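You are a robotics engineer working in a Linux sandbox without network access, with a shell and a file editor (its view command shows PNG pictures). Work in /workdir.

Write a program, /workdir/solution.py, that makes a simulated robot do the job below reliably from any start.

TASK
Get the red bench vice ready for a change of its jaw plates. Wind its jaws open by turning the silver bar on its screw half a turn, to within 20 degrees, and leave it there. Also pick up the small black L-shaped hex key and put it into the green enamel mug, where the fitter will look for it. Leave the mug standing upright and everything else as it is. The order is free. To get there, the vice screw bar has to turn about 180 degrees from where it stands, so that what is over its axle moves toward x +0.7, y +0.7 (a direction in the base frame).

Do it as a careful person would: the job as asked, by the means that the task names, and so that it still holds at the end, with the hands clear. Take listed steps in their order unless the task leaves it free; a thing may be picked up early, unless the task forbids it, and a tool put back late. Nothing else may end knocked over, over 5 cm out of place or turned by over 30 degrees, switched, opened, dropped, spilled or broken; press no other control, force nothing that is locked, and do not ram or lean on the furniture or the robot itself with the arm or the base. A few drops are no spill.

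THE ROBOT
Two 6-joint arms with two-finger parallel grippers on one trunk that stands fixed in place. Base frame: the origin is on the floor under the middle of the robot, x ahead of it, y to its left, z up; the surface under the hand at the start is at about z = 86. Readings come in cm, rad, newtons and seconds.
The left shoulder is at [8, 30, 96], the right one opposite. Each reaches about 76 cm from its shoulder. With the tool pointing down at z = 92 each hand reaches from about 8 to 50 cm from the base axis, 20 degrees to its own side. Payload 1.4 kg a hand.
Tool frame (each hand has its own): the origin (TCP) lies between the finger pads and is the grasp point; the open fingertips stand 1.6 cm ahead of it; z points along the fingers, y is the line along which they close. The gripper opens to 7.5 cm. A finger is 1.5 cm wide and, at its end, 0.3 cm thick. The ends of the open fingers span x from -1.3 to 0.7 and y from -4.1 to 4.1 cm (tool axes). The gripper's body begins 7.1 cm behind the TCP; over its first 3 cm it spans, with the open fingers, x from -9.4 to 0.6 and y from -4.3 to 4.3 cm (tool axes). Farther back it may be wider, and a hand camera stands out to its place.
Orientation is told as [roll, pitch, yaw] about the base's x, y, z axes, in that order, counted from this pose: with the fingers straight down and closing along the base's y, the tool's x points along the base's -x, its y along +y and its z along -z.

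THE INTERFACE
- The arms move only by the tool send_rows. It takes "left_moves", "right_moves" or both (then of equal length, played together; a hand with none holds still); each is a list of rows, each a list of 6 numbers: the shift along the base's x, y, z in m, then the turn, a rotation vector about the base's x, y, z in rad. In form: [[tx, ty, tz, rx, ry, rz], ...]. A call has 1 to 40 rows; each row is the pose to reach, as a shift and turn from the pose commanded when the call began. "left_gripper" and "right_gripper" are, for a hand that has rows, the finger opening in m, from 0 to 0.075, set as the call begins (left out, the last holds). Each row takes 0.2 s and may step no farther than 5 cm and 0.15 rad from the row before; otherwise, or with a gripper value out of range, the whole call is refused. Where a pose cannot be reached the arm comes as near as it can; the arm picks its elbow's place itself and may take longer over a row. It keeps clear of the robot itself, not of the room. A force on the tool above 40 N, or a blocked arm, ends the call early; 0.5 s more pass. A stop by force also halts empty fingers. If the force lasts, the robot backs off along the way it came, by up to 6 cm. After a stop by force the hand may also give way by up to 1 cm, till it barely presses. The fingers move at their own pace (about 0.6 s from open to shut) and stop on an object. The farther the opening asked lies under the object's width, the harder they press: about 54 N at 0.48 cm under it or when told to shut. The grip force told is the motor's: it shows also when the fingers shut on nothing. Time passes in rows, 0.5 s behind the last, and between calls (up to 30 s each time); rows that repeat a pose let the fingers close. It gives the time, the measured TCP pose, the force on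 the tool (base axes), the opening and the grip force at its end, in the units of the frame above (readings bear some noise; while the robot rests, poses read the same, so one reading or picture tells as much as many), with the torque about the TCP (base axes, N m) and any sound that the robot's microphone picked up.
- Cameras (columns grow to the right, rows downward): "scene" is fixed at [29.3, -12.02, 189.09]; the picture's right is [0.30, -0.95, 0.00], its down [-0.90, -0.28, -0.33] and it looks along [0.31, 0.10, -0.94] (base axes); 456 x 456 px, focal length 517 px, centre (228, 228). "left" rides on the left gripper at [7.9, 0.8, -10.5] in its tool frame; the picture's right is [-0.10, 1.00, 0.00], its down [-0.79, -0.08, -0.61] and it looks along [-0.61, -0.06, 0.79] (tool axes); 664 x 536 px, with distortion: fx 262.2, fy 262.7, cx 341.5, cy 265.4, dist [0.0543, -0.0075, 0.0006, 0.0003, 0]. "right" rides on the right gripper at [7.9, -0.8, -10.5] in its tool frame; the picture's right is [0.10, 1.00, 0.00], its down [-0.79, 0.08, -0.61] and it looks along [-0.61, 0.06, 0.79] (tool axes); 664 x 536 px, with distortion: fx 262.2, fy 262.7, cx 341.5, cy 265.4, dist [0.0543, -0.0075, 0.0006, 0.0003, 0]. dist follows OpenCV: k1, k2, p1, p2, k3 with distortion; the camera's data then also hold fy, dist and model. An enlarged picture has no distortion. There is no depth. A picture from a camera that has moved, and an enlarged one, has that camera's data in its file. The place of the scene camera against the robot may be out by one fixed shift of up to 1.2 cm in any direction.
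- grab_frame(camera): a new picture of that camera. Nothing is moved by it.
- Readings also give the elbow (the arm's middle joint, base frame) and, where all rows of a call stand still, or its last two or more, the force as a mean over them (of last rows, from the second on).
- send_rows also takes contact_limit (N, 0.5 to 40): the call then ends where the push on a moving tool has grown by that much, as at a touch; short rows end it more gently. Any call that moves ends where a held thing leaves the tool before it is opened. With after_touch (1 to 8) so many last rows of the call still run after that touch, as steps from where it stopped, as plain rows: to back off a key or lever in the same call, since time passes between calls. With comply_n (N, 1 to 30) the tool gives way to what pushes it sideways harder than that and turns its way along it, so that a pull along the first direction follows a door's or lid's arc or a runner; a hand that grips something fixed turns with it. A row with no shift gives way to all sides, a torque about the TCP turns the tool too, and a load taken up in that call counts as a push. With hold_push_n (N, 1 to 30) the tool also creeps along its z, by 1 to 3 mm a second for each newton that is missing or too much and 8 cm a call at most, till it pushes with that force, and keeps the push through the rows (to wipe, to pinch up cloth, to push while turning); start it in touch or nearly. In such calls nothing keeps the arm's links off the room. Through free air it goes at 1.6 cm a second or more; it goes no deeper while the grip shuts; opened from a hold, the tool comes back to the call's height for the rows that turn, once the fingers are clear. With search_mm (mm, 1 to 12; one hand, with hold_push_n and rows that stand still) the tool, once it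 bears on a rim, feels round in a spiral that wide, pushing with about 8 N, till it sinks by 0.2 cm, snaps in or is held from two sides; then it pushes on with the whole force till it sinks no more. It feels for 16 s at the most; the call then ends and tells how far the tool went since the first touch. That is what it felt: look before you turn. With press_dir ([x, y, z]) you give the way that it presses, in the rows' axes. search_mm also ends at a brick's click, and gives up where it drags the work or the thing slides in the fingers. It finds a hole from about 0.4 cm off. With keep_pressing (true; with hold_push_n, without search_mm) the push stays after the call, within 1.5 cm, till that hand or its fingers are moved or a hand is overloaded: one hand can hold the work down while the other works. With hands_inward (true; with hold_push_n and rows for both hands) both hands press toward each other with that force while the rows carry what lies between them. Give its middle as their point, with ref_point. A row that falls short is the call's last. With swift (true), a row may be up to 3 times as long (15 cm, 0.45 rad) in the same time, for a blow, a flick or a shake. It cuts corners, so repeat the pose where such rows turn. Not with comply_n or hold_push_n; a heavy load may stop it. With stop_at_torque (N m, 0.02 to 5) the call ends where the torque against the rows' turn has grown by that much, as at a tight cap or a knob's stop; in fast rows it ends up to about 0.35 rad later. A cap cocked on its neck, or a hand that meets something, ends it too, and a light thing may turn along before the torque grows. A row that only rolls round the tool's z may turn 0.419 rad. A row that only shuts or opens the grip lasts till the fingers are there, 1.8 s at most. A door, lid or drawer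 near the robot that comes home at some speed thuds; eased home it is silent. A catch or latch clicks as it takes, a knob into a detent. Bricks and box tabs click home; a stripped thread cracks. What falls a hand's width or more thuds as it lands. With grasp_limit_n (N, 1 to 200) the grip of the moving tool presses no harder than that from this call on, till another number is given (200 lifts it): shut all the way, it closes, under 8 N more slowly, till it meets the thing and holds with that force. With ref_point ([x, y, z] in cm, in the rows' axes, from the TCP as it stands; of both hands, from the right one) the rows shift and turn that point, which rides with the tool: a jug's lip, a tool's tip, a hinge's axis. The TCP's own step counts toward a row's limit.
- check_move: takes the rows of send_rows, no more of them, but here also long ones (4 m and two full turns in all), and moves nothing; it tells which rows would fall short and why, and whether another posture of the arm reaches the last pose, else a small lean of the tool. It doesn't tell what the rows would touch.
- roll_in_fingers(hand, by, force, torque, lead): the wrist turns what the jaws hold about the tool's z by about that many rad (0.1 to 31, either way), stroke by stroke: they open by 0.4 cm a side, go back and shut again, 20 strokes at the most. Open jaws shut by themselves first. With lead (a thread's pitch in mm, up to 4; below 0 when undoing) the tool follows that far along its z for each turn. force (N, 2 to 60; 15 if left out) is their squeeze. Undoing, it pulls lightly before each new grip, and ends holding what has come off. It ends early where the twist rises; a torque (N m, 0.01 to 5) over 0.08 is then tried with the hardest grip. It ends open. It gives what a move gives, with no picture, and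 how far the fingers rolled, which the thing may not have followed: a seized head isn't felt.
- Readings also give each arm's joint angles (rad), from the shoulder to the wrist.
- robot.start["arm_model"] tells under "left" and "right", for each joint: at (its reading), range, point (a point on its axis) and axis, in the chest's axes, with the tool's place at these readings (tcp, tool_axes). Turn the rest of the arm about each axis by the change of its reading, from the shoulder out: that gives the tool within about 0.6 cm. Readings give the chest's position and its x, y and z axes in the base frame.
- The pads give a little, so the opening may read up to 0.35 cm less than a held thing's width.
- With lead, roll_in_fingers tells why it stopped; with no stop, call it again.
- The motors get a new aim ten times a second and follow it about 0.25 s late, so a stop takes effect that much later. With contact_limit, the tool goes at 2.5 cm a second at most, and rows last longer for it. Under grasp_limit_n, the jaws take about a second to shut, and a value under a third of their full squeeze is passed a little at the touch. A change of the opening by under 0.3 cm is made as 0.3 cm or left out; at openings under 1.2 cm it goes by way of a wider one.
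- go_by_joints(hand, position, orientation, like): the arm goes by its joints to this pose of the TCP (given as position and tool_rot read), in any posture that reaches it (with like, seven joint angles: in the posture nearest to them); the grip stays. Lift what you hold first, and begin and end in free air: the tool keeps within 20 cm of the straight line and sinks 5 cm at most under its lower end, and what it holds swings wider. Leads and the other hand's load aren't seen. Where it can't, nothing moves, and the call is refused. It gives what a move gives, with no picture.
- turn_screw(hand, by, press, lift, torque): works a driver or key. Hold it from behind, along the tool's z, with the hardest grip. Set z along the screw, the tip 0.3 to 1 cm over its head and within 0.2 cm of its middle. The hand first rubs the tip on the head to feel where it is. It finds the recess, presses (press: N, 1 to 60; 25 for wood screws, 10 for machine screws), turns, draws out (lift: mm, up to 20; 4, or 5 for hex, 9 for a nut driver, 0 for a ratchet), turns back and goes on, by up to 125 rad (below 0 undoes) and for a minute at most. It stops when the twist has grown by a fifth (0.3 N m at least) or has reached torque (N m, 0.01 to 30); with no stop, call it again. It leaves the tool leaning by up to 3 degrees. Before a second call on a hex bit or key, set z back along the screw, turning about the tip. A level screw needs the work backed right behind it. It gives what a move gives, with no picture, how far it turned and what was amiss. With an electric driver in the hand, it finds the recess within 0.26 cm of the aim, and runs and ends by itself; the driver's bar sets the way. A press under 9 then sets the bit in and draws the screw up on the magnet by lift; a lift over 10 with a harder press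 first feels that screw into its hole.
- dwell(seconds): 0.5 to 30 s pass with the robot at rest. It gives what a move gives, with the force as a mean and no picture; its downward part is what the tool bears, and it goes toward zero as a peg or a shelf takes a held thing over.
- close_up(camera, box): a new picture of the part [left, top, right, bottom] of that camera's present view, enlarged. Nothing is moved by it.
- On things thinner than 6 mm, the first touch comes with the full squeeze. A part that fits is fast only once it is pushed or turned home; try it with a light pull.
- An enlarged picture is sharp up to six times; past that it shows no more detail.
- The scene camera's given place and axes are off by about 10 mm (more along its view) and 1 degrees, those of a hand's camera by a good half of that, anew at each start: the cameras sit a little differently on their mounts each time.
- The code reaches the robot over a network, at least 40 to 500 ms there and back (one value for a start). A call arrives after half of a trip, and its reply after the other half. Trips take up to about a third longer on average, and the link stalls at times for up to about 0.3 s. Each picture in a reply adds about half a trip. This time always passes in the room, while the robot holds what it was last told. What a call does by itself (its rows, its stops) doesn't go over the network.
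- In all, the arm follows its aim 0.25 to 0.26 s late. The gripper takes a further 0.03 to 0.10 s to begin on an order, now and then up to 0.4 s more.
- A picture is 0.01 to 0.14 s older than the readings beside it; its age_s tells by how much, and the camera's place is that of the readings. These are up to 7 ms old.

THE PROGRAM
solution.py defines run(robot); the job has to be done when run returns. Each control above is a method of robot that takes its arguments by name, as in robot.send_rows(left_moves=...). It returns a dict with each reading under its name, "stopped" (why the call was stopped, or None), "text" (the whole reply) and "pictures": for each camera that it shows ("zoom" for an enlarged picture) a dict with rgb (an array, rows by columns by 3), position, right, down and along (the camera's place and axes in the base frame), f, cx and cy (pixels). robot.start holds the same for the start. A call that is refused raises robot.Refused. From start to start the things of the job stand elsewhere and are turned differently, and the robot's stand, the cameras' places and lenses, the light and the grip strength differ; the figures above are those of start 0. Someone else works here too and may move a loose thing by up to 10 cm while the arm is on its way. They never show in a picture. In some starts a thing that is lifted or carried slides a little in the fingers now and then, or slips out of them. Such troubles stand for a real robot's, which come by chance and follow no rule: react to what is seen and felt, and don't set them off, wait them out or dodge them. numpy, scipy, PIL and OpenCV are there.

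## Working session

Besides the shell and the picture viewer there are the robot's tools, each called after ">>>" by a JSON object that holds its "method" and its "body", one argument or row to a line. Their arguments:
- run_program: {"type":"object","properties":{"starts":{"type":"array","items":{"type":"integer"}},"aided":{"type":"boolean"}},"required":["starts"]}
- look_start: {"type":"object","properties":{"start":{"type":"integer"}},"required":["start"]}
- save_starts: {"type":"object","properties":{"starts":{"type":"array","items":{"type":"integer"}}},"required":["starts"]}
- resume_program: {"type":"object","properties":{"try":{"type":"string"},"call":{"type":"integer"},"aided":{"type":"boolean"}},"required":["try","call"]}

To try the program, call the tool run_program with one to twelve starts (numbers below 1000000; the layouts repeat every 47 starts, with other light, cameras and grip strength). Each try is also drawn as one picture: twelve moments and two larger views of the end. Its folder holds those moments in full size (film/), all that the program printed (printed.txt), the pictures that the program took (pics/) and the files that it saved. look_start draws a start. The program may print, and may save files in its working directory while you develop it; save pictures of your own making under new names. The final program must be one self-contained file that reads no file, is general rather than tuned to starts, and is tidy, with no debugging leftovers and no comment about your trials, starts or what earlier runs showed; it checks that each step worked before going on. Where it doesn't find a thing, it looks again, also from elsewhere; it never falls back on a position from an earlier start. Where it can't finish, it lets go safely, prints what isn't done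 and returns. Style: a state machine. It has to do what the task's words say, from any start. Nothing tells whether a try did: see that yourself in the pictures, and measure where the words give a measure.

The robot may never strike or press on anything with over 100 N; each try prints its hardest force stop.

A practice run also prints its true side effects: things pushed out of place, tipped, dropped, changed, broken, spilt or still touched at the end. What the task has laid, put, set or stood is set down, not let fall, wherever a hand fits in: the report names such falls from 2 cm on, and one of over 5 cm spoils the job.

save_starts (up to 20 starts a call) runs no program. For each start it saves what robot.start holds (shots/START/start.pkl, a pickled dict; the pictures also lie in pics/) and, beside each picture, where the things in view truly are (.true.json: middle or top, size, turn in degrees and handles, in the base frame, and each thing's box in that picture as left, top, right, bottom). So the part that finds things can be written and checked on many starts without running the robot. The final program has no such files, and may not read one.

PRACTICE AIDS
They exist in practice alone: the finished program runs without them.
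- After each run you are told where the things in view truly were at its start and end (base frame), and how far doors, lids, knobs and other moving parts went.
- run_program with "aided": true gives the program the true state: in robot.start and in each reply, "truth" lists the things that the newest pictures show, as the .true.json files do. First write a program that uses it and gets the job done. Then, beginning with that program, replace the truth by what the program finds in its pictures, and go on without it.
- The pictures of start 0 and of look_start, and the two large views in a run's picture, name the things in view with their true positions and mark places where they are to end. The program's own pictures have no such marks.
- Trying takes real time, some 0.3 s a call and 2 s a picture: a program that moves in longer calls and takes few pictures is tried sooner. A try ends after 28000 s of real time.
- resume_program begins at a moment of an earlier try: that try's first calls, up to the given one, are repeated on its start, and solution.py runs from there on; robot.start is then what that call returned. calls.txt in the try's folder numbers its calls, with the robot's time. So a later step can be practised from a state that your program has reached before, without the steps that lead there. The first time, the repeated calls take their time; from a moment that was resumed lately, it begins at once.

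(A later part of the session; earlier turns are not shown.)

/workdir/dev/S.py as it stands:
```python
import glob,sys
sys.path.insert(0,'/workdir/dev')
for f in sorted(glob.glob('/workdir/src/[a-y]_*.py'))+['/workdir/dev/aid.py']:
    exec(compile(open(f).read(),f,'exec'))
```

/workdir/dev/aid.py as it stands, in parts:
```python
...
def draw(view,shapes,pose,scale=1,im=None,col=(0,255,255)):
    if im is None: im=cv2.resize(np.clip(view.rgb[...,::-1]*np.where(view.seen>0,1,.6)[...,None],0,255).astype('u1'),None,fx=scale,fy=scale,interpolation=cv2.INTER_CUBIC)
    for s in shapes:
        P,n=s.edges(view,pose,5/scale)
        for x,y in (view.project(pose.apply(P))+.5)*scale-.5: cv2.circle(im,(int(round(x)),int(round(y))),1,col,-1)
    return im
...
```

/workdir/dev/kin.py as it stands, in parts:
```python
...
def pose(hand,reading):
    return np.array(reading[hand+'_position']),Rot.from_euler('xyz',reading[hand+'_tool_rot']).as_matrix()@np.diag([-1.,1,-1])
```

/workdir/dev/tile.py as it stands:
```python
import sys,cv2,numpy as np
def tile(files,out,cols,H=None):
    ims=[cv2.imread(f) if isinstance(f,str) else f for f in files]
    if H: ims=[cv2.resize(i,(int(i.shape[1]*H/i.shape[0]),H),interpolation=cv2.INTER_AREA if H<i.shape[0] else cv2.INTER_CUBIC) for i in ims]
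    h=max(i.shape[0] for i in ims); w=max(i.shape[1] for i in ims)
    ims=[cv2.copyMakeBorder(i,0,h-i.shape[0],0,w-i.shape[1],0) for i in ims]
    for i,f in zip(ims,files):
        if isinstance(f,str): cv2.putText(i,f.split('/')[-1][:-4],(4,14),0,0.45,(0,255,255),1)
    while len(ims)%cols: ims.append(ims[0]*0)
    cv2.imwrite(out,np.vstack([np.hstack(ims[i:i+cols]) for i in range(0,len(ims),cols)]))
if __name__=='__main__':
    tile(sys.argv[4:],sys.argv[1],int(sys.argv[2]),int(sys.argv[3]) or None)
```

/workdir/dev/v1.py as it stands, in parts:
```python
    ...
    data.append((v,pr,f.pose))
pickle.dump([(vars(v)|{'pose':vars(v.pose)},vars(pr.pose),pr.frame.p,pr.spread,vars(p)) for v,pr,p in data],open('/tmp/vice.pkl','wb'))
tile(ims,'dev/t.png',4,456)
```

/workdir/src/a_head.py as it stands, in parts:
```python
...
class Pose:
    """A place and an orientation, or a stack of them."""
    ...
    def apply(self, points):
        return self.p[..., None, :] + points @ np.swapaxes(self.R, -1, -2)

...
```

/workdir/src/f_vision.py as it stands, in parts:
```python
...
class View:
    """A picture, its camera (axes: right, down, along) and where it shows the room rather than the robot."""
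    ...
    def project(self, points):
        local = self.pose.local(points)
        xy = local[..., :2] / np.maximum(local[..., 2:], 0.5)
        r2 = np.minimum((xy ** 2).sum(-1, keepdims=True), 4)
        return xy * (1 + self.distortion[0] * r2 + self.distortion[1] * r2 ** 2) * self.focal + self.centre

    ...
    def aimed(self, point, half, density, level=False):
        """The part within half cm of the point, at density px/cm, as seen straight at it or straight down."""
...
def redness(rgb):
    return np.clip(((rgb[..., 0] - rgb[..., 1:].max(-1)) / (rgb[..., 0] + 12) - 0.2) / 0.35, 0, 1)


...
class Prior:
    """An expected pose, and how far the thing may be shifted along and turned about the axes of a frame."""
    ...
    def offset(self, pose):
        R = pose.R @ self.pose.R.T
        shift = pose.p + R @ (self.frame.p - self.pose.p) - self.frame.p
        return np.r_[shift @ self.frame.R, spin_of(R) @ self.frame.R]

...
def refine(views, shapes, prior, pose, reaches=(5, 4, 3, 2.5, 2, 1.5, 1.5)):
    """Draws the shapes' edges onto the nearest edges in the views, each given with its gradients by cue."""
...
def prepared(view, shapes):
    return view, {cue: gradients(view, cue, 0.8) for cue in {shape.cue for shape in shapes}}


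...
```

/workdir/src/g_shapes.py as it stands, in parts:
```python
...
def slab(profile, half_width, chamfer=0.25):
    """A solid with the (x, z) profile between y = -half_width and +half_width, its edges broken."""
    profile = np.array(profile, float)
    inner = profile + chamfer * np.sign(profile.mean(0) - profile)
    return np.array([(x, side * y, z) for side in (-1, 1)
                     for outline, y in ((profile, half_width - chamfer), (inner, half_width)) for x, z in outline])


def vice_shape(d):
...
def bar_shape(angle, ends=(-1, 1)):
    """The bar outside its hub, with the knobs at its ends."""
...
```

View /workdir/dev/t.png

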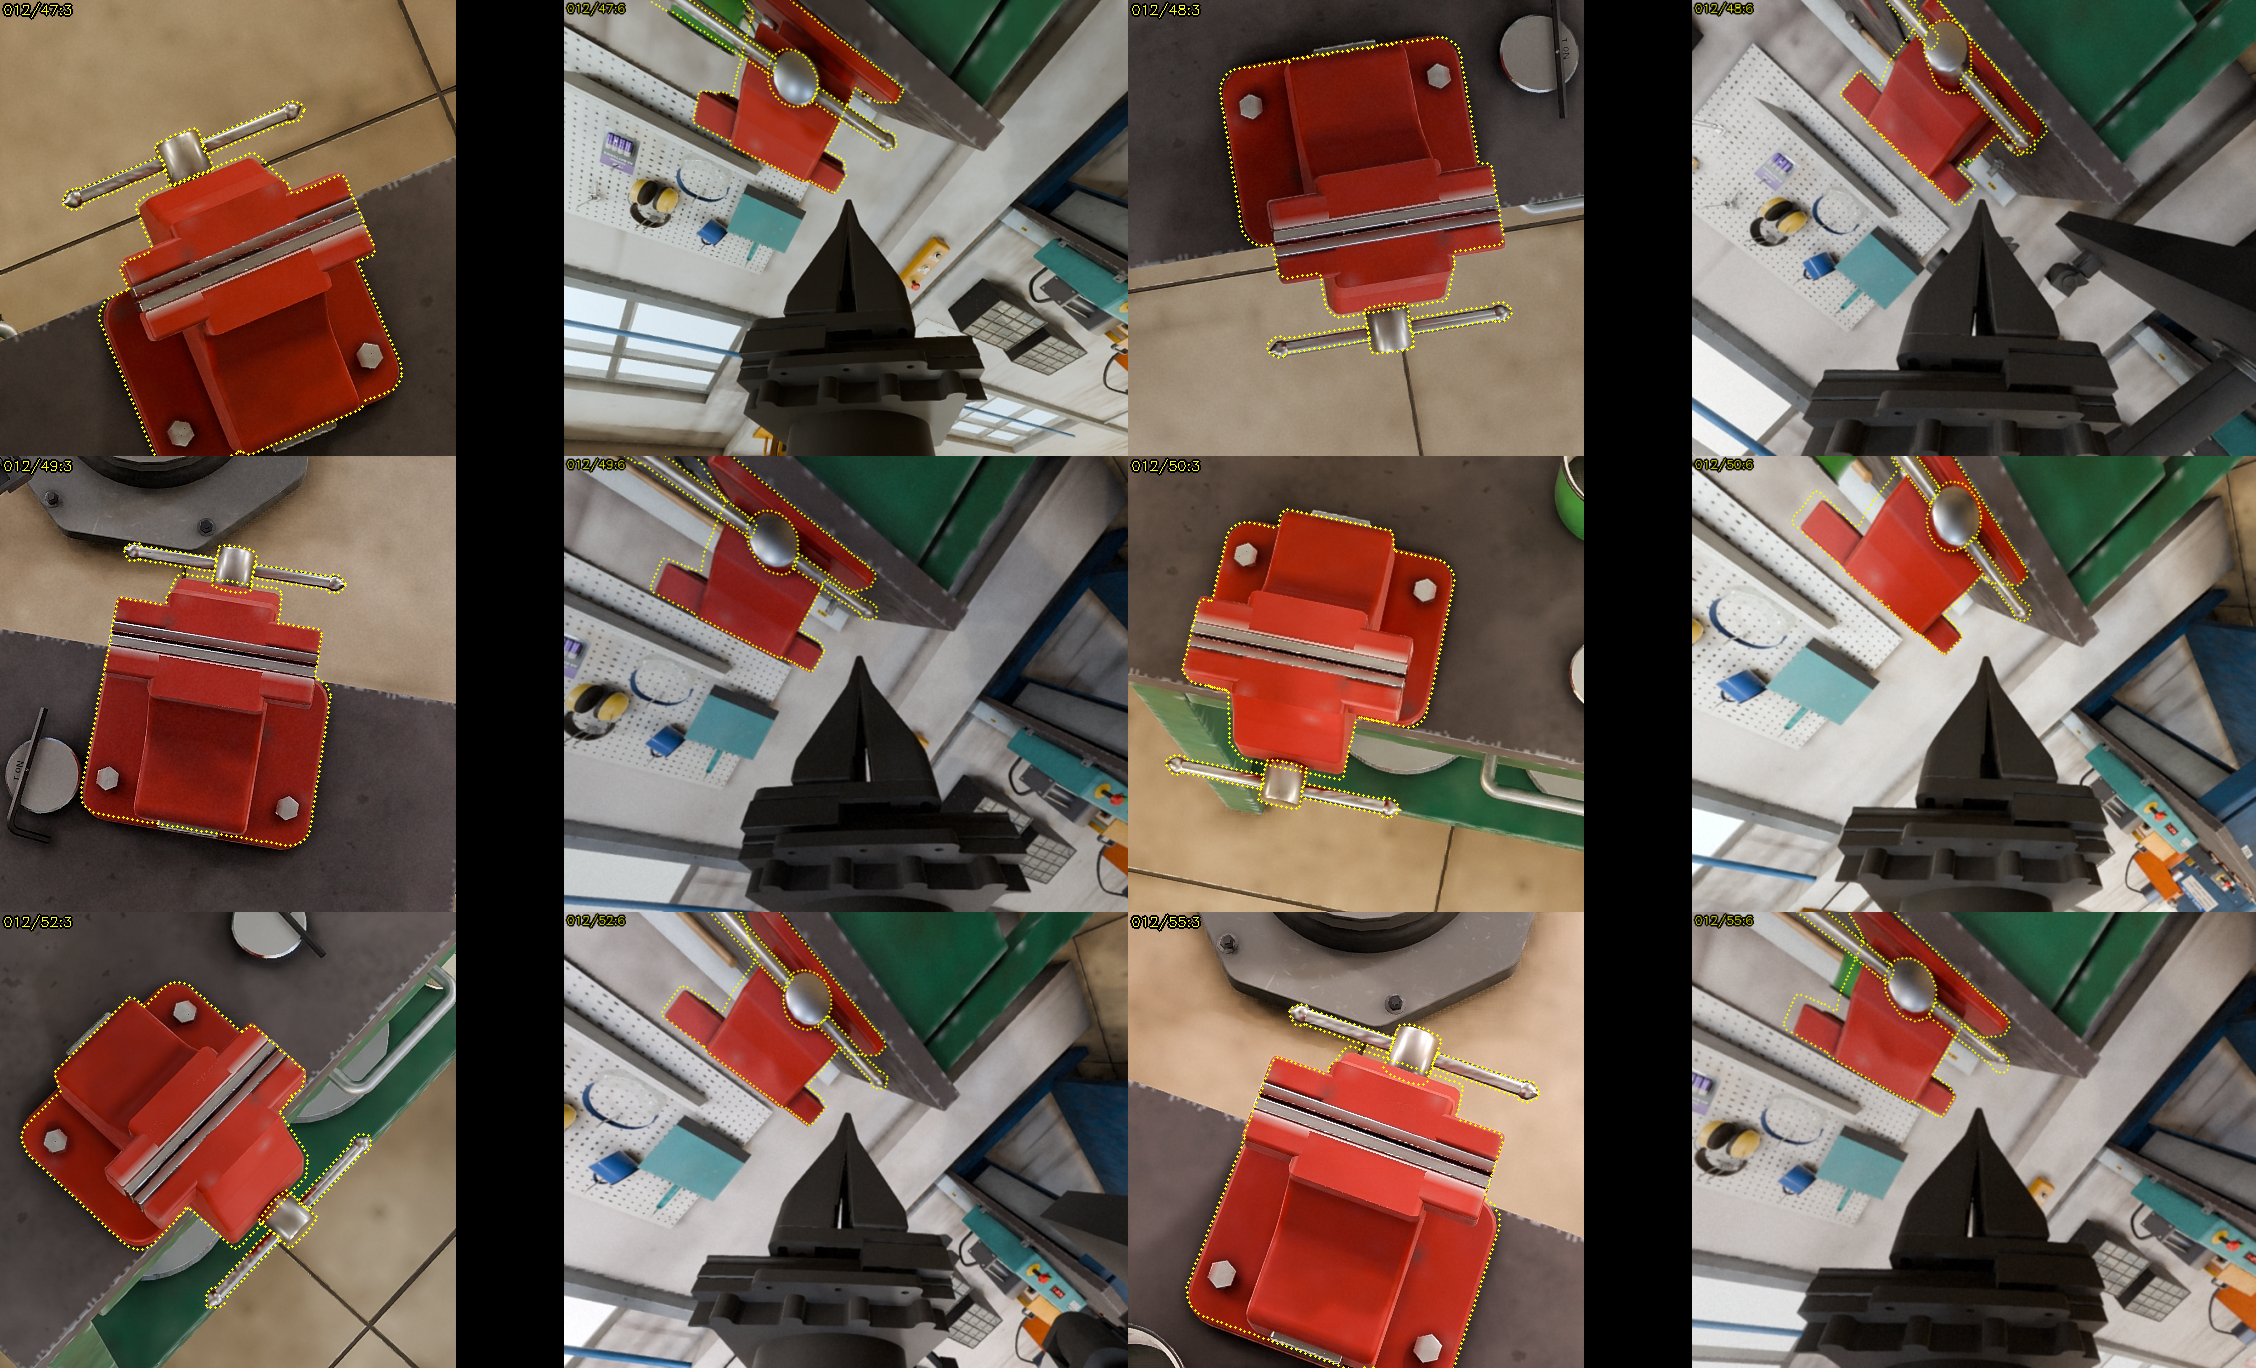

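```bash
cd /workdir && cat > dev/v2.py <<'E'
from S import *
from tile import tile
D=[]
for v,pp,mid,sp,p in pickle.load(open('/tmp/vice.pkl','rb')):
    v['pose']=Pose(**v['pose']);v=View(**v);pr=Prior(Pose(**pp),Pose(mid,np.eye(3)),sp)
    a=v.aimed(mid,19,9);D.append([prepared(a,[VICE,HUB]),pr,Pose(**p),redness(a.rgb)])
def mask(a,solids,pose):
    m=np.zeros(a.seen.shape,'u1')
    for s in solids: cv2.fillConvexPoly(m,cv2.convexHull((a.project(pose.apply(s))*16).astype('i4')),255,cv2.LINE_8,4)
    return m
def shape(d):
    S=vice_shape(d[:23]);S.solids[1]=slab([(d[5],d[6]),(d[5],d[7]),(d[8],d[9]),(7,d[9]),(7,d[23]),(d[24],d[23])],d[10]);return S
def cost(d,I):
    S=shape(d);return sum((np.abs(mask(x[0][0],S.solids,x[2])/255.-x[3])*i).sum() for x,i in zip(D,I))/1000
d=np.array(VICE_DIMENSIONS+[-3.,3.]);d[5]=2.2
for it in range(14):
    I=[]
    for x in D:
        sh=[replace(shape(d),weight=.6),bar_shape(0),replace(HUB,weight=.6)];x[2]=refine([x[0]],sh,x[1],x[2],(6,4,3,2,2)).pose;a=x[0][0]
        ig=mask(a,sh[1].solids+HUB.solids+[slab([(6.4,5),(6.4,7.5),(8.5,7.5),(8.5,5)],7.1)]*int(a.pose.p[2]>150),x[2])
        I.append((cv2.dilate(ig,np.ones((3,3)))==0)*(a.seen>0))
    c=cost(d,I)
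    for j in range(len(d)):
        for s in (.3,-.3,.1,-.1) if it<7 else (.1,-.1):
            e=d.copy();e[j]+=s;c2=cost(e,I)
            if c2<c-.01:d,c=e,c2;break
    print(it,'%.2f'%c,d.round(1).tolist() if it%4==1 else '',flush=True)
ims=[]
for x in D:
    sh=[shape(d),bar_shape(0),HUB];f=refine([x[0]],sh,x[1],x[2]);o=x[1].offset(f.pose)
    if x[0][0].pose.p[2]<150:print(f.quality,f.pose.p-x[1].pose.p,np.degrees(o[3:]))
    ims.append(draw(x[0][0],sh,f.pose))
tile(ims[:15],'dev/t.png',5)
E
time python3 dev/v2.py
```

```text
0 18.97 
1 16.39 [1.4, 8.1, 17.9, 7.1, -3.7, 2.1, -2.7, 2.4, 3.9, 7.4, 3.6, 5.1, 5.0, 7.4, 10.2, 6.9, 10.9, 13.2, 2.4, 3.6, 1.8, 18.9, 4.0, -2.7, 3.0]
2 15.57 
3 15.08 
4 15.05 
5 15.14 [1.4, 8.1, 17.7, 7.0, -3.7, 2.0, -2.4, 2.1, 3.9, 7.4, 3.6, 5.1, 5.0, 7.4, 10.2, 6.9, 10.6, 13.2, 2.4, 3.7, 0.8, 18.9, 4.0, -1.8, 3.0]
6 15.13 
7 15.20 
8 15.21 
9 15.17 [1.4, 8.0, 17.7, 7.0, -3.8, 1.9, -2.3, 1.9, 3.9, 7.4, 3.6, 5.1, 5.0, 7.4, 10.2, 6.9, 10.6, 13.2, 2.4, 3.7, 0.6, 18.9, 4.0, -1.8, 3.0]
10 14.91 
11 14.78 
12 14.77 
13 14.78 [1.4, 8.0, 17.7, 7.0, -3.9, 1.9, -2.3, 1.8, 3.9, 7.4, 3.6, 5.1, 4.9, 7.4, 10.1, 6.9, 10.6, 13.2, 2.4, 3.7, 0.5, 18.9, 4.0, -1.8, 3.0]
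[0.84 0.67 0.77] [ 0.11  0.2  -0.24] [-0.97  0.04 -1.14]
[0.86 0.67 0.38] [-0.36 -1.94 -0.54] [ 2.59  2.44 -0.87]
[0.88 0.55 0.61] [-1.04  0.27  1.59] [-2.65 -3.24 -0.69]
[0.87 0.62 0.64] [-1.28  0.56 -0.01] [ 3.69 -0.04 -1.6 ]
[0.87 0.67 0.7 ] [-0.81  0.04  1.68] [ 3.53 -1.66  0.02]
[0.89 0.59 0.61] [-0.63 -0.52  1.88] [-7.39  5.83  1.54]
[0.86 0.67 0.36] [-0.19 -1.49 -1.  ] [ 2.64  4.93 -1.64]
[0.91 0.68 0.  ] [-1.55  0.77  1.16] [-0.21 -1.01  1.98]
[0.86 0.64 0.76] [-0.13  0.78 -0.44] [-0.99 -1.03 -0.31]
[0.92 0.76 0.76] [-0.84  0.43  0.64] [-0.32 -1.79  0.08]
[0.85 0.62 0.59] [-0.22  0.72 -0.14] [ 0.66 -3.81  0.44]
[0.82 0.66 0.46] [ 0.05 -0.73  0.44] [ 1.35 -1.6   0.3 ]
real	0m18.636s
user	0m18.608s
sys	0m0.244s
```

View /workdir/dev/t.png

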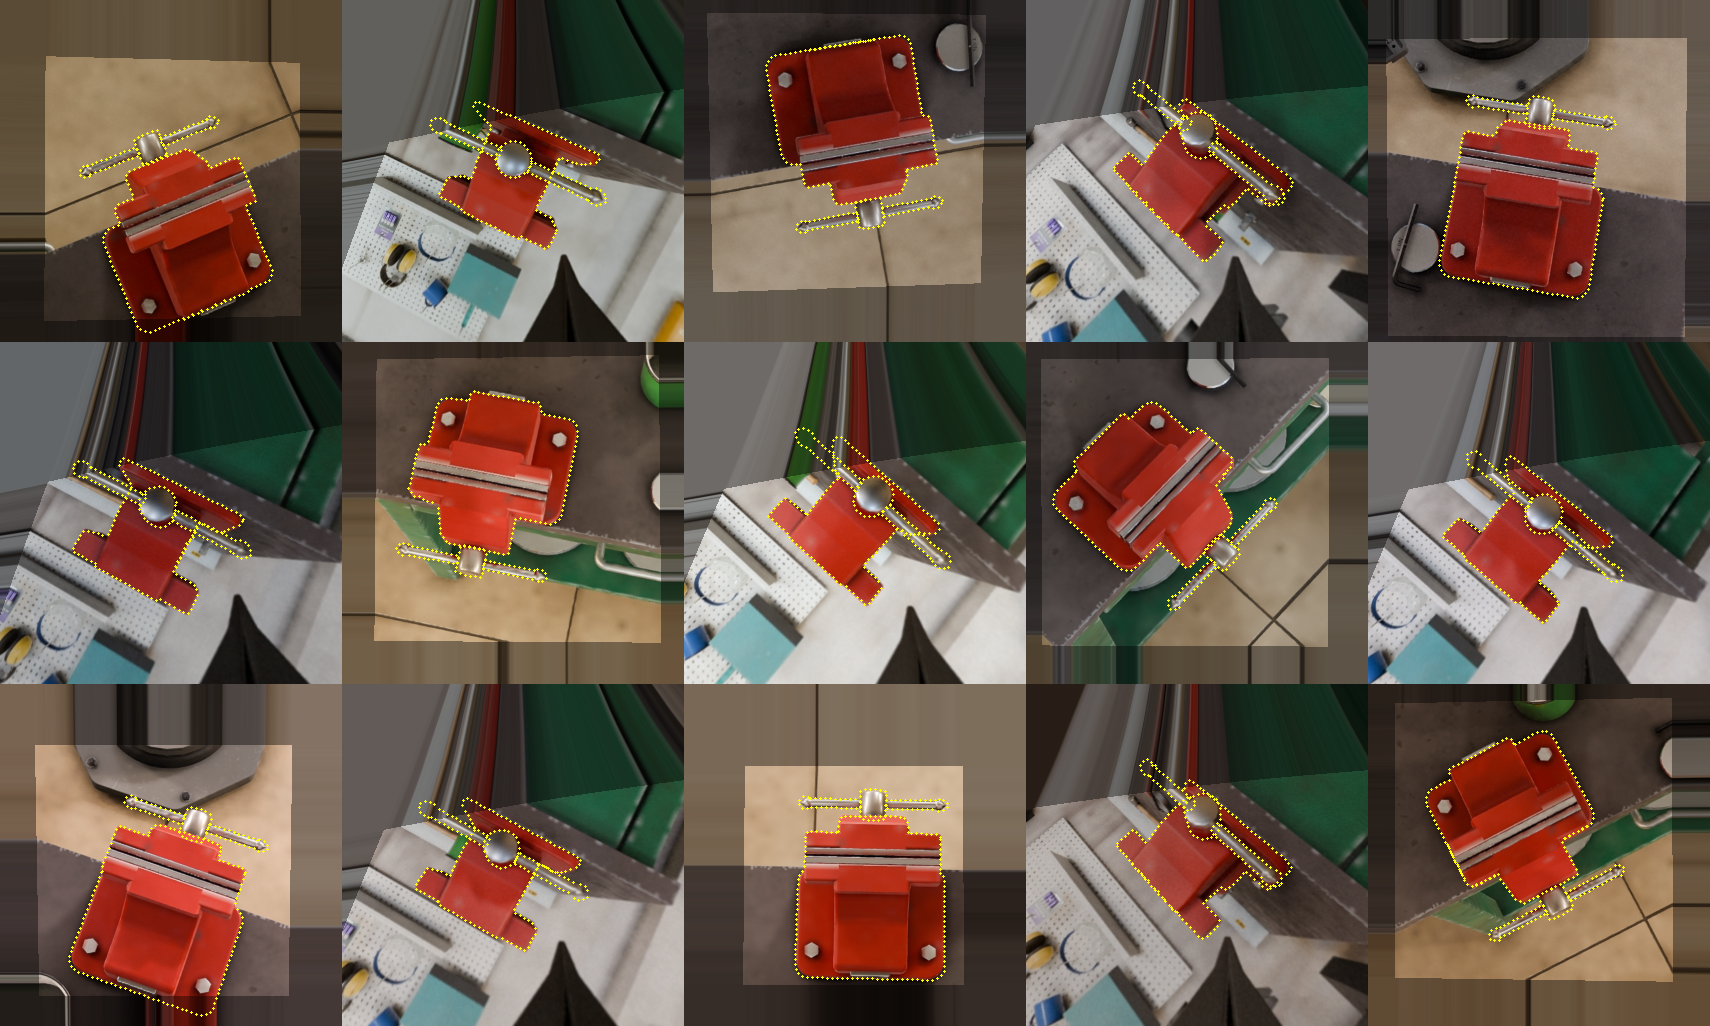

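```bash
cd /workdir && ls -la . src dev && wc -l src/*.py && cat src/a_head.py src/b_kin.py
```

```text
.:
total 60
drwxr-xr-x  8 agent agent  4096 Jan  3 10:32 .
drwxr-xr-x 22 root  root   4096 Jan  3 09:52 ..
drwxr-xr-x  2 agent agent  4096 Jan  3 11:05 dev
drwxr-xr-x  2 agent agent  4096 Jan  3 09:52 pics
drwxr-xr-x 28 agent agent  4096 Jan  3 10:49 runs
drwxr-xr-x 62 agent agent  4096 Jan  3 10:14 shots
-rw-r--r--  1 agent agent 28211 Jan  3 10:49 solution.py
drwxr-xr-x  2 agent agent  4096 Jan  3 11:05 src
drwxr-xr-x  3 agent agent  4096 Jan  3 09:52 start0

dev:
total 17164
drwxr-xr-x 2 agent agent    4096 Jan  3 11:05 .
drwxr-xr-x 8 agent agent    4096 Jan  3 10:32 ..
-rw-r--r-- 1 agent agent     172 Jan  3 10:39 S.py
-rw-r--r-- 1 agent agent    3444 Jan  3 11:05 aid.py
-rw-r--r-- 1 agent agent    1777 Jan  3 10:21 ex1.py
-rw-r--r-- 1 agent agent    1227 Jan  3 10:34 ex2.py
-rw-r--r-- 1 agent agent    1989 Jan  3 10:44 ex3.py
-rw-r--r-- 1 agent agent    2091 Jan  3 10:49 ex4.py
-rw-r--r-- 1 agent agent     675 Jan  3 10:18 k0.py
-rw-r--r-- 1 agent agent     329 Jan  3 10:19 k1.py
-rw-r--r-- 1 agent agent    1773 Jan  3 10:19 kin.py
-rw-r--r-- 1 agent agent     326 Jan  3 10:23 lay.py
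-rw-r--r-- 1 agent agent     540 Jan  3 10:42 lv.py
-rw-r--r-- 1 agent agent 3734288 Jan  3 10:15 m0.png
-rw-r--r-- 1 agent agent 3910721 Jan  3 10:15 m1.png
-rw-r--r-- 1 agent agent 3863091 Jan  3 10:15 m2.png
-rw-r--r-- 1 agent agent 3767486 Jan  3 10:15 m3.png
-rw-r--r-- 1 agent agent     628 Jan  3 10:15 mont.py
-rw-r--r-- 1 agent agent     944 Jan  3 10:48 mv.py
-rw-r--r-- 1 agent agent     420 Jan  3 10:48 mv2.py
-rw-r--r-- 1 agent agent     930 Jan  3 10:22 ov.py
-rw-r--r-- 1 agent agent     935 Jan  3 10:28 ov2.py
-rw-r--r-- 1 agent agent     557 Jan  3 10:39 p1.py
-rw-r--r-- 1 agent agent    1756 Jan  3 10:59 p2.py
-rw-r--r-- 1 agent agent    3734 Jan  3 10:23 search1.py
-rw-r--r-- 1 agent agent    4334 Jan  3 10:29 search2.py
-rw-r--r-- 1 agent agent 2182294 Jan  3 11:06 t.png
-rw-r--r-- 1 agent agent     778 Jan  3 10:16 tile.py
-rw-r--r-- 1 agent agent    1122 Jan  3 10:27 tri.py
-rw-r--r-- 1 agent agent     784 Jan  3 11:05 v1.py
-rw-r--r-- 1 agent agent    1665 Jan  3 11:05 v2.py

src:
total 60
drwxr-xr-x 2 agent agent  4096 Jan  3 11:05 .
drwxr-xr-x 8 agent agent  4096 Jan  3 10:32 ..
-rw-r--r-- 1 agent agent  2126 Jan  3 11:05 a_head.py
-rw-r--r-- 1 agent agent  8013 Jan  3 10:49 b_kin.py
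-rw-r--r-- 1 agent agent  5059 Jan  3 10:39 c_world.py
-rw-r--r-- 1 agent agent  2638 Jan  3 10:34 d_barplan.py
-rw-r--r-- 1 agent agent  5894 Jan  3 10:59 e_keyplan.py
-rw-r--r-- 1 agent agent 13010 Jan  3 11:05 f_vision.py
-rw-r--r-- 1 agent agent  3106 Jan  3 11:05 g_shapes.py
   84 src/a_head.py
  163 src/b_kin.py
  100 src/c_world.py
   50 src/d_barplan.py
  106 src/e_keyplan.py
  257 src/f_vision.py
   61 src/g_shapes.py
  821 total
"""Winds the bench vice open by half a turn and puts the hex key into the enamel mug.

Lengths are in cm and angles in rad, in the robot's base frame unless a name says otherwise.
"""
from dataclasses import dataclass, field, replace
from itertools import product, takewhile

import cv2
import numpy as np
from scipy import ndimage
from scipy.spatial.transform import Rotation

rad = np.radians
UP = np.array([0.0, 0.0, 1.0])
HANDS = ("left", "right")


class Trouble(Exception):
    """A step did not work out."""


def unit(v):
    return v / np.linalg.norm(v, axis=-1, keepdims=True)


def turn(axis, angle):
    """Rotation matrices about the x (0), y (1) or z (2) axis."""
    angle = np.asarray(angle, float)
    i, j = (axis + 1) % 3, (axis + 2) % 3
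    R = np.zeros(angle.shape + (3, 3))
    R[..., axis, axis] = 1
    R[..., i, i] = R[..., j, j] = np.cos(angle)
    R[..., j, i] = np.sin(angle)
    R[..., i, j] = -np.sin(angle)
    return R


def spin(vector):
    return Rotation.from_rotvec(vector).as_matrix()


def spin_of(R):
    return Rotation.from_matrix(R).as_rotvec()


def wrap(angle, period=2 * np.pi):
    return (angle + period / 2) % period - period / 2


def grid(*axes):
    """All combinations of the given values, as one flat array for each axis."""
    return [a.ravel() for a in np.meshgrid(*axes, indexing="ij")]


@dataclass
class Pose:
    """A place and an orientation, or a stack of them."""
    p: np.ndarray
    R: np.ndarray

    def __matmul__(self, other):
        return Pose(self.p + (self.R @ other.p[..., None])[..., 0], self.R @ other.R)

    def __getitem__(self, index):
        return Pose(self.p[index], self.R[index])

    def inverse(self):
        R = np.swapaxes(self.R, -1, -2)
        return Pose(-(R @ self.p[..., None])[..., 0], R)

    def apply(self, points):
        return self.p[..., None, :] + points @ np.swapaxes(self.R, -1, -2)

    def local(self, points):
        return (points - self.p) @ self.R

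    def shifted(self, by):
        return Pose(self.p + by, self.R)

    @property
    def yaw(self):
        return np.arctan2(self.R[1, 0], self.R[0, 0])


# ------------------------------------------------------------------ the arms

ARM_AXIS = {"left": np.array([6.0, 30.0, 96.0]), "right": np.array([6.0, -30.0, 96.0])}
SHOULDER, UPPER_ARM, FOREARM, WRIST = 2.0, 26.4, (-6.0, 24.5), 7.4
WRIST_TO_TCP = np.array([4.4, 0.0, 16.62])
JOINT_LOW = np.array([-2.58, -1.536, 0.035, -1.536, -1.536, -2.059])
JOINT_HIGH = np.array([2.58, 2.059, 3.054, 1.536, 1.536, 2.059])
PARKED = np.array([0.0, -0.2, 1.92, 1.36, 0.0, 0.0])
FRICTION_LAG = rad([0.25, 0.7, 0.42, 0.28, 0.33, 0.24])
TIP_Z, TIP_HALF, TIP_THICK, FINGER_SLANT = 1.6, 0.6, 0.3, 0.87


def forward(hand, q):
    """The tool's pose and the shoulder, elbow and two wrist joints for the angles q."""
    R0 = turn(2, q[..., 0])
    R1 = R0 @ turn(1, q[..., 1])
    R2 = R1 @ turn(1, q[..., 2])
    R3 = R2 @ turn(1, q[..., 3])
    R = R3 @ turn(0, q[..., 4]) @ turn(2, q[..., 5])
    shoulder = ARM_AXIS[hand] + SHOULDER * R0[..., 0]
    elbow = shoulder + UPPER_ARM * R1[..., 2]
    pitch = elbow + FOREARM[0] * R2[..., 0] + FOREARM[1] * R2[..., 2]
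    wrist = pitch + WRIST * R3[..., 2]
    return Pose(wrist + R @ WRIST_TO_TCP, R), (shoulder, elbow, pitch, wrist)


def inverse(hand, tool):
    """Joint angles for the tool's pose, and how far they stay from the limits (below 0: out of reach)."""
    wrist = tool.p - tool.R @ WRIST_TO_TCP - ARM_AXIS[hand]
    base = np.arctan2(wrist[..., 1], wrist[..., 0])
    M = turn(2, -base) @ tool.R
    pitch = np.arctan2(M[..., 0, 2], M[..., 2, 2]) % (2 * np.pi)
    out = np.hypot(wrist[..., 0], wrist[..., 1]) - SHOULDER - WRIST * np.sin(pitch)
    up = wrist[..., 2] - WRIST * np.cos(pitch)
    fore, span = np.hypot(*FOREARM), np.hypot(out, up)
    bend = np.arccos(np.clip((span ** 2 - UPPER_ARM ** 2 - fore ** 2) / (2 * UPPER_ARM * fore), -1, 1))
    shoulder = np.arctan2(out, up) - np.arctan2(fore * np.sin(bend), UPPER_ARM + fore * np.cos(bend))
    elbow = bend - np.arctan2(*FOREARM)
    q = np.stack([base, shoulder, elbow, pitch - shoulder - elbow, -np.arcsin(np.clip(M[..., 1, 2], -1, 1)),
                  np.arctan2(M[..., 1, 0], M[..., 1, 1])], -1)
    slack = np.minimum(q - JOINT_LOW, JOINT_HIGH - q).min(-1)
    return q, np.minimum(slack, (UPPER_ARM + fore - span) / 8)


def finger_balls(opening):
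    """Balls (x, y, z, radius) in the tool frame that fill the ends of the fingers."""
    profile = [(0.45, 1.45, 0.15), (-0.5, 1.45, 0.15), (0.45, 0.7, 0.2), (-1.1, 0.7, 0.2),
               (0.35, -0.3, 0.3), (-1.9, -0.3, 0.3), (0.25, -1.4, 0.4), (-2.7, -1.4, 0.4),
               (0.1, -2.8, 0.6), (-3.8, -2.8, 0.6)]
    return np.array([(x, side * (opening / 2 + r), z, r) for side in (-1, 1) for x, z, r in profile])


def hand_balls(hand, opening):
    """Balls that fill the rest of the hand, with its camera."""
    balls = [(x, side * (opening / 2 + 1.1), -5.9, 1.2) for side in (-1, 1) for x in (-0.4, -4.4, -8.8)]
    balls += [(x, side * 2.9, -8.6, 1.7) for side in (-1, 1) for x in (-0.9, -4.4, -7.9)]
    balls += [(-4.4, 0, -12, 3.4), (-4.4, 0, -16.6, 4.2), (2.5, 0, -13, 0.9), (5.5, 0, -13, 0.9)]
    return np.array(balls + [(9.2, 0.9 if hand == "left" else -0.9, -12.3, 1.8)])


def arm_balls(hand, q, opening, fingers=True):
    """Centres and radii of balls that fill the arm at the joint angles q."""
    tool, (_, elbow, pitch, wrist) = forward(hand, q)
    balls = hand_balls(hand, opening)
    if fingers:
        balls = np.vstack([balls, finger_balls(opening)])
    links = np.stack([(pitch + wrist) / 2, pitch, 0.7 * pitch + 0.3 * elbow, 0.4 * pitch + 0.6 * elbow], -2)
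    return np.concatenate([tool.apply(balls[:, :3]), links], -2), np.r_[balls[:, 3], 4.5, 4.5, 4.0, 4.0]


def split(start, goal, shift, angle):
    """Poses along the straight way to the goal, in steps of at most the given shift and angle."""
    rotation = spin_of(goal.R @ start.R.T)
    steps = int(max(np.linalg.norm(goal.p - start.p) / shift, np.linalg.norm(rotation) / angle)) + 1
    return [Pose(start.p + (goal.p - start.p) * t, spin(rotation * t) @ start.R)
            for t in np.arange(1, steps + 1) / steps]


class Arm:
    """One arm: what it was told, what it reads, and its moves.

    Each joint trails its command by its friction, so fine moves add that lag to the command.
    """

    def __init__(self, robot, hand):
        self.robot, self.hand = robot, hand
        self.note(robot.start)
        self.told = self.pose
        self.side = np.zeros(6)     # the way in which each joint last moved

    def note(self, reply):
        R = Rotation.from_euler("xyz", reply[self.hand + "_tool_rot"]).as_matrix() @ np.diag([-1.0, 1.0, -1.0])
        self.pose = Pose(np.array(reply[self.hand + "_position"], float), R)
        self.opening = reply[self.hand + "_grip_width"]
        self.reply = reply

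    @property
    def q(self):
        return inverse(self.hand, self.pose)[0]

    def send(self, poses, opening=None, **options):
        """Commands the poses one after the other; False if the robot stopped on the way."""
        steps, last = [], self.told
        for pose in poses:
            steps += split(last, pose, 4.5, 0.14)
            last = pose
        if opening is not None:
            options[self.hand + "_gripper"] = opening / 100
        while steps:
            rows = [[*((s.p - self.told.p) / 100).tolist(), *spin_of(s.R @ self.told.R.T).tolist()] for s in steps[:40]]
            rows = list(takewhile(lambda row: max(map(abs, row)) < 1.45, rows))
            reply = self.robot.send_rows(**{self.hand + "_moves": rows}, **options)
            self.note(reply)
            self.told = self.pose if reply["stopped"] else steps[len(rows) - 1]
            if reply["stopped"]:
                return False
            steps = steps[len(rows):]
        return True

    def follow(self, goals, bias=0.0, **options):
        """Moves through nearby poses, with each joint's friction allowed for."""
        q, poses = self.q, []
        for goal in goals:
            ahead = inverse(self.hand, goal)[0]
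            self.side = np.clip(self.side + (ahead - q) / rad(0.06), -1, 1)
            poses.append(forward(self.hand, ahead + FRICTION_LAG * self.side + bias)[0])
            q = ahead
        return self.send(poses + poses[-1:], **options)

    def bias(self):
        """How far the joints trail their command beyond what friction explains."""
        lag = inverse(self.hand, self.told)[0] - self.q - FRICTION_LAG * self.side
        return np.clip(lag, -1.5 * FRICTION_LAG, 1.5 * FRICTION_LAG)

    def slide(self, goal, step=1.5, **options):
        """Moves the tool straight to the goal."""
        return self.follow(split(self.pose, goal, step, 0.08), **options)

    def settle(self, goal, within=0.12, tries=4):
        """Corrects the command until the readings are at the goal; returns how far off they stay."""
        for _ in range(tries):
            if np.linalg.norm(goal.p - self.pose.p) < within:
                break
            self.follow(split(self.pose, goal, 1.5, 0.08), self.bias())
        return np.linalg.norm(goal.p - self.pose.p)

    def sweep(self, qs, **options):
        """Follows a dense path of joint angles."""
        path = forward(self.hand, qs)[0]
        length = np.maximum(np.linalg.norm(np.diff(path.p, axis=0), axis=1) / 3.0,
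                            np.linalg.norm(spin_of(path.R[1:] @ np.swapaxes(path.R[:-1], 1, 2)), axis=1) / 0.11)
        along = np.r_[0, np.cumsum(length + 1e-6)]
        marks = np.linspace(0, along[-1], int(along[-1]) + 2)[1:]
        rows = forward(self.hand, np.stack([np.interp(marks, along, column) for column in qs.T], -1))[0]
        done = self.send([rows[i] for i in range(len(marks))], **options)
        self.side = np.clip((qs[-1] - self.q) / FRICTION_LAG, -1, 1)
        if not done or np.linalg.norm(self.told.p - self.pose.p) > 4:
            raise Trouble("the %s arm was held up on its way" % self.hand)

    def grip(self, opening, **options):
        self.send([self.told] * 4, opening, **options)
```

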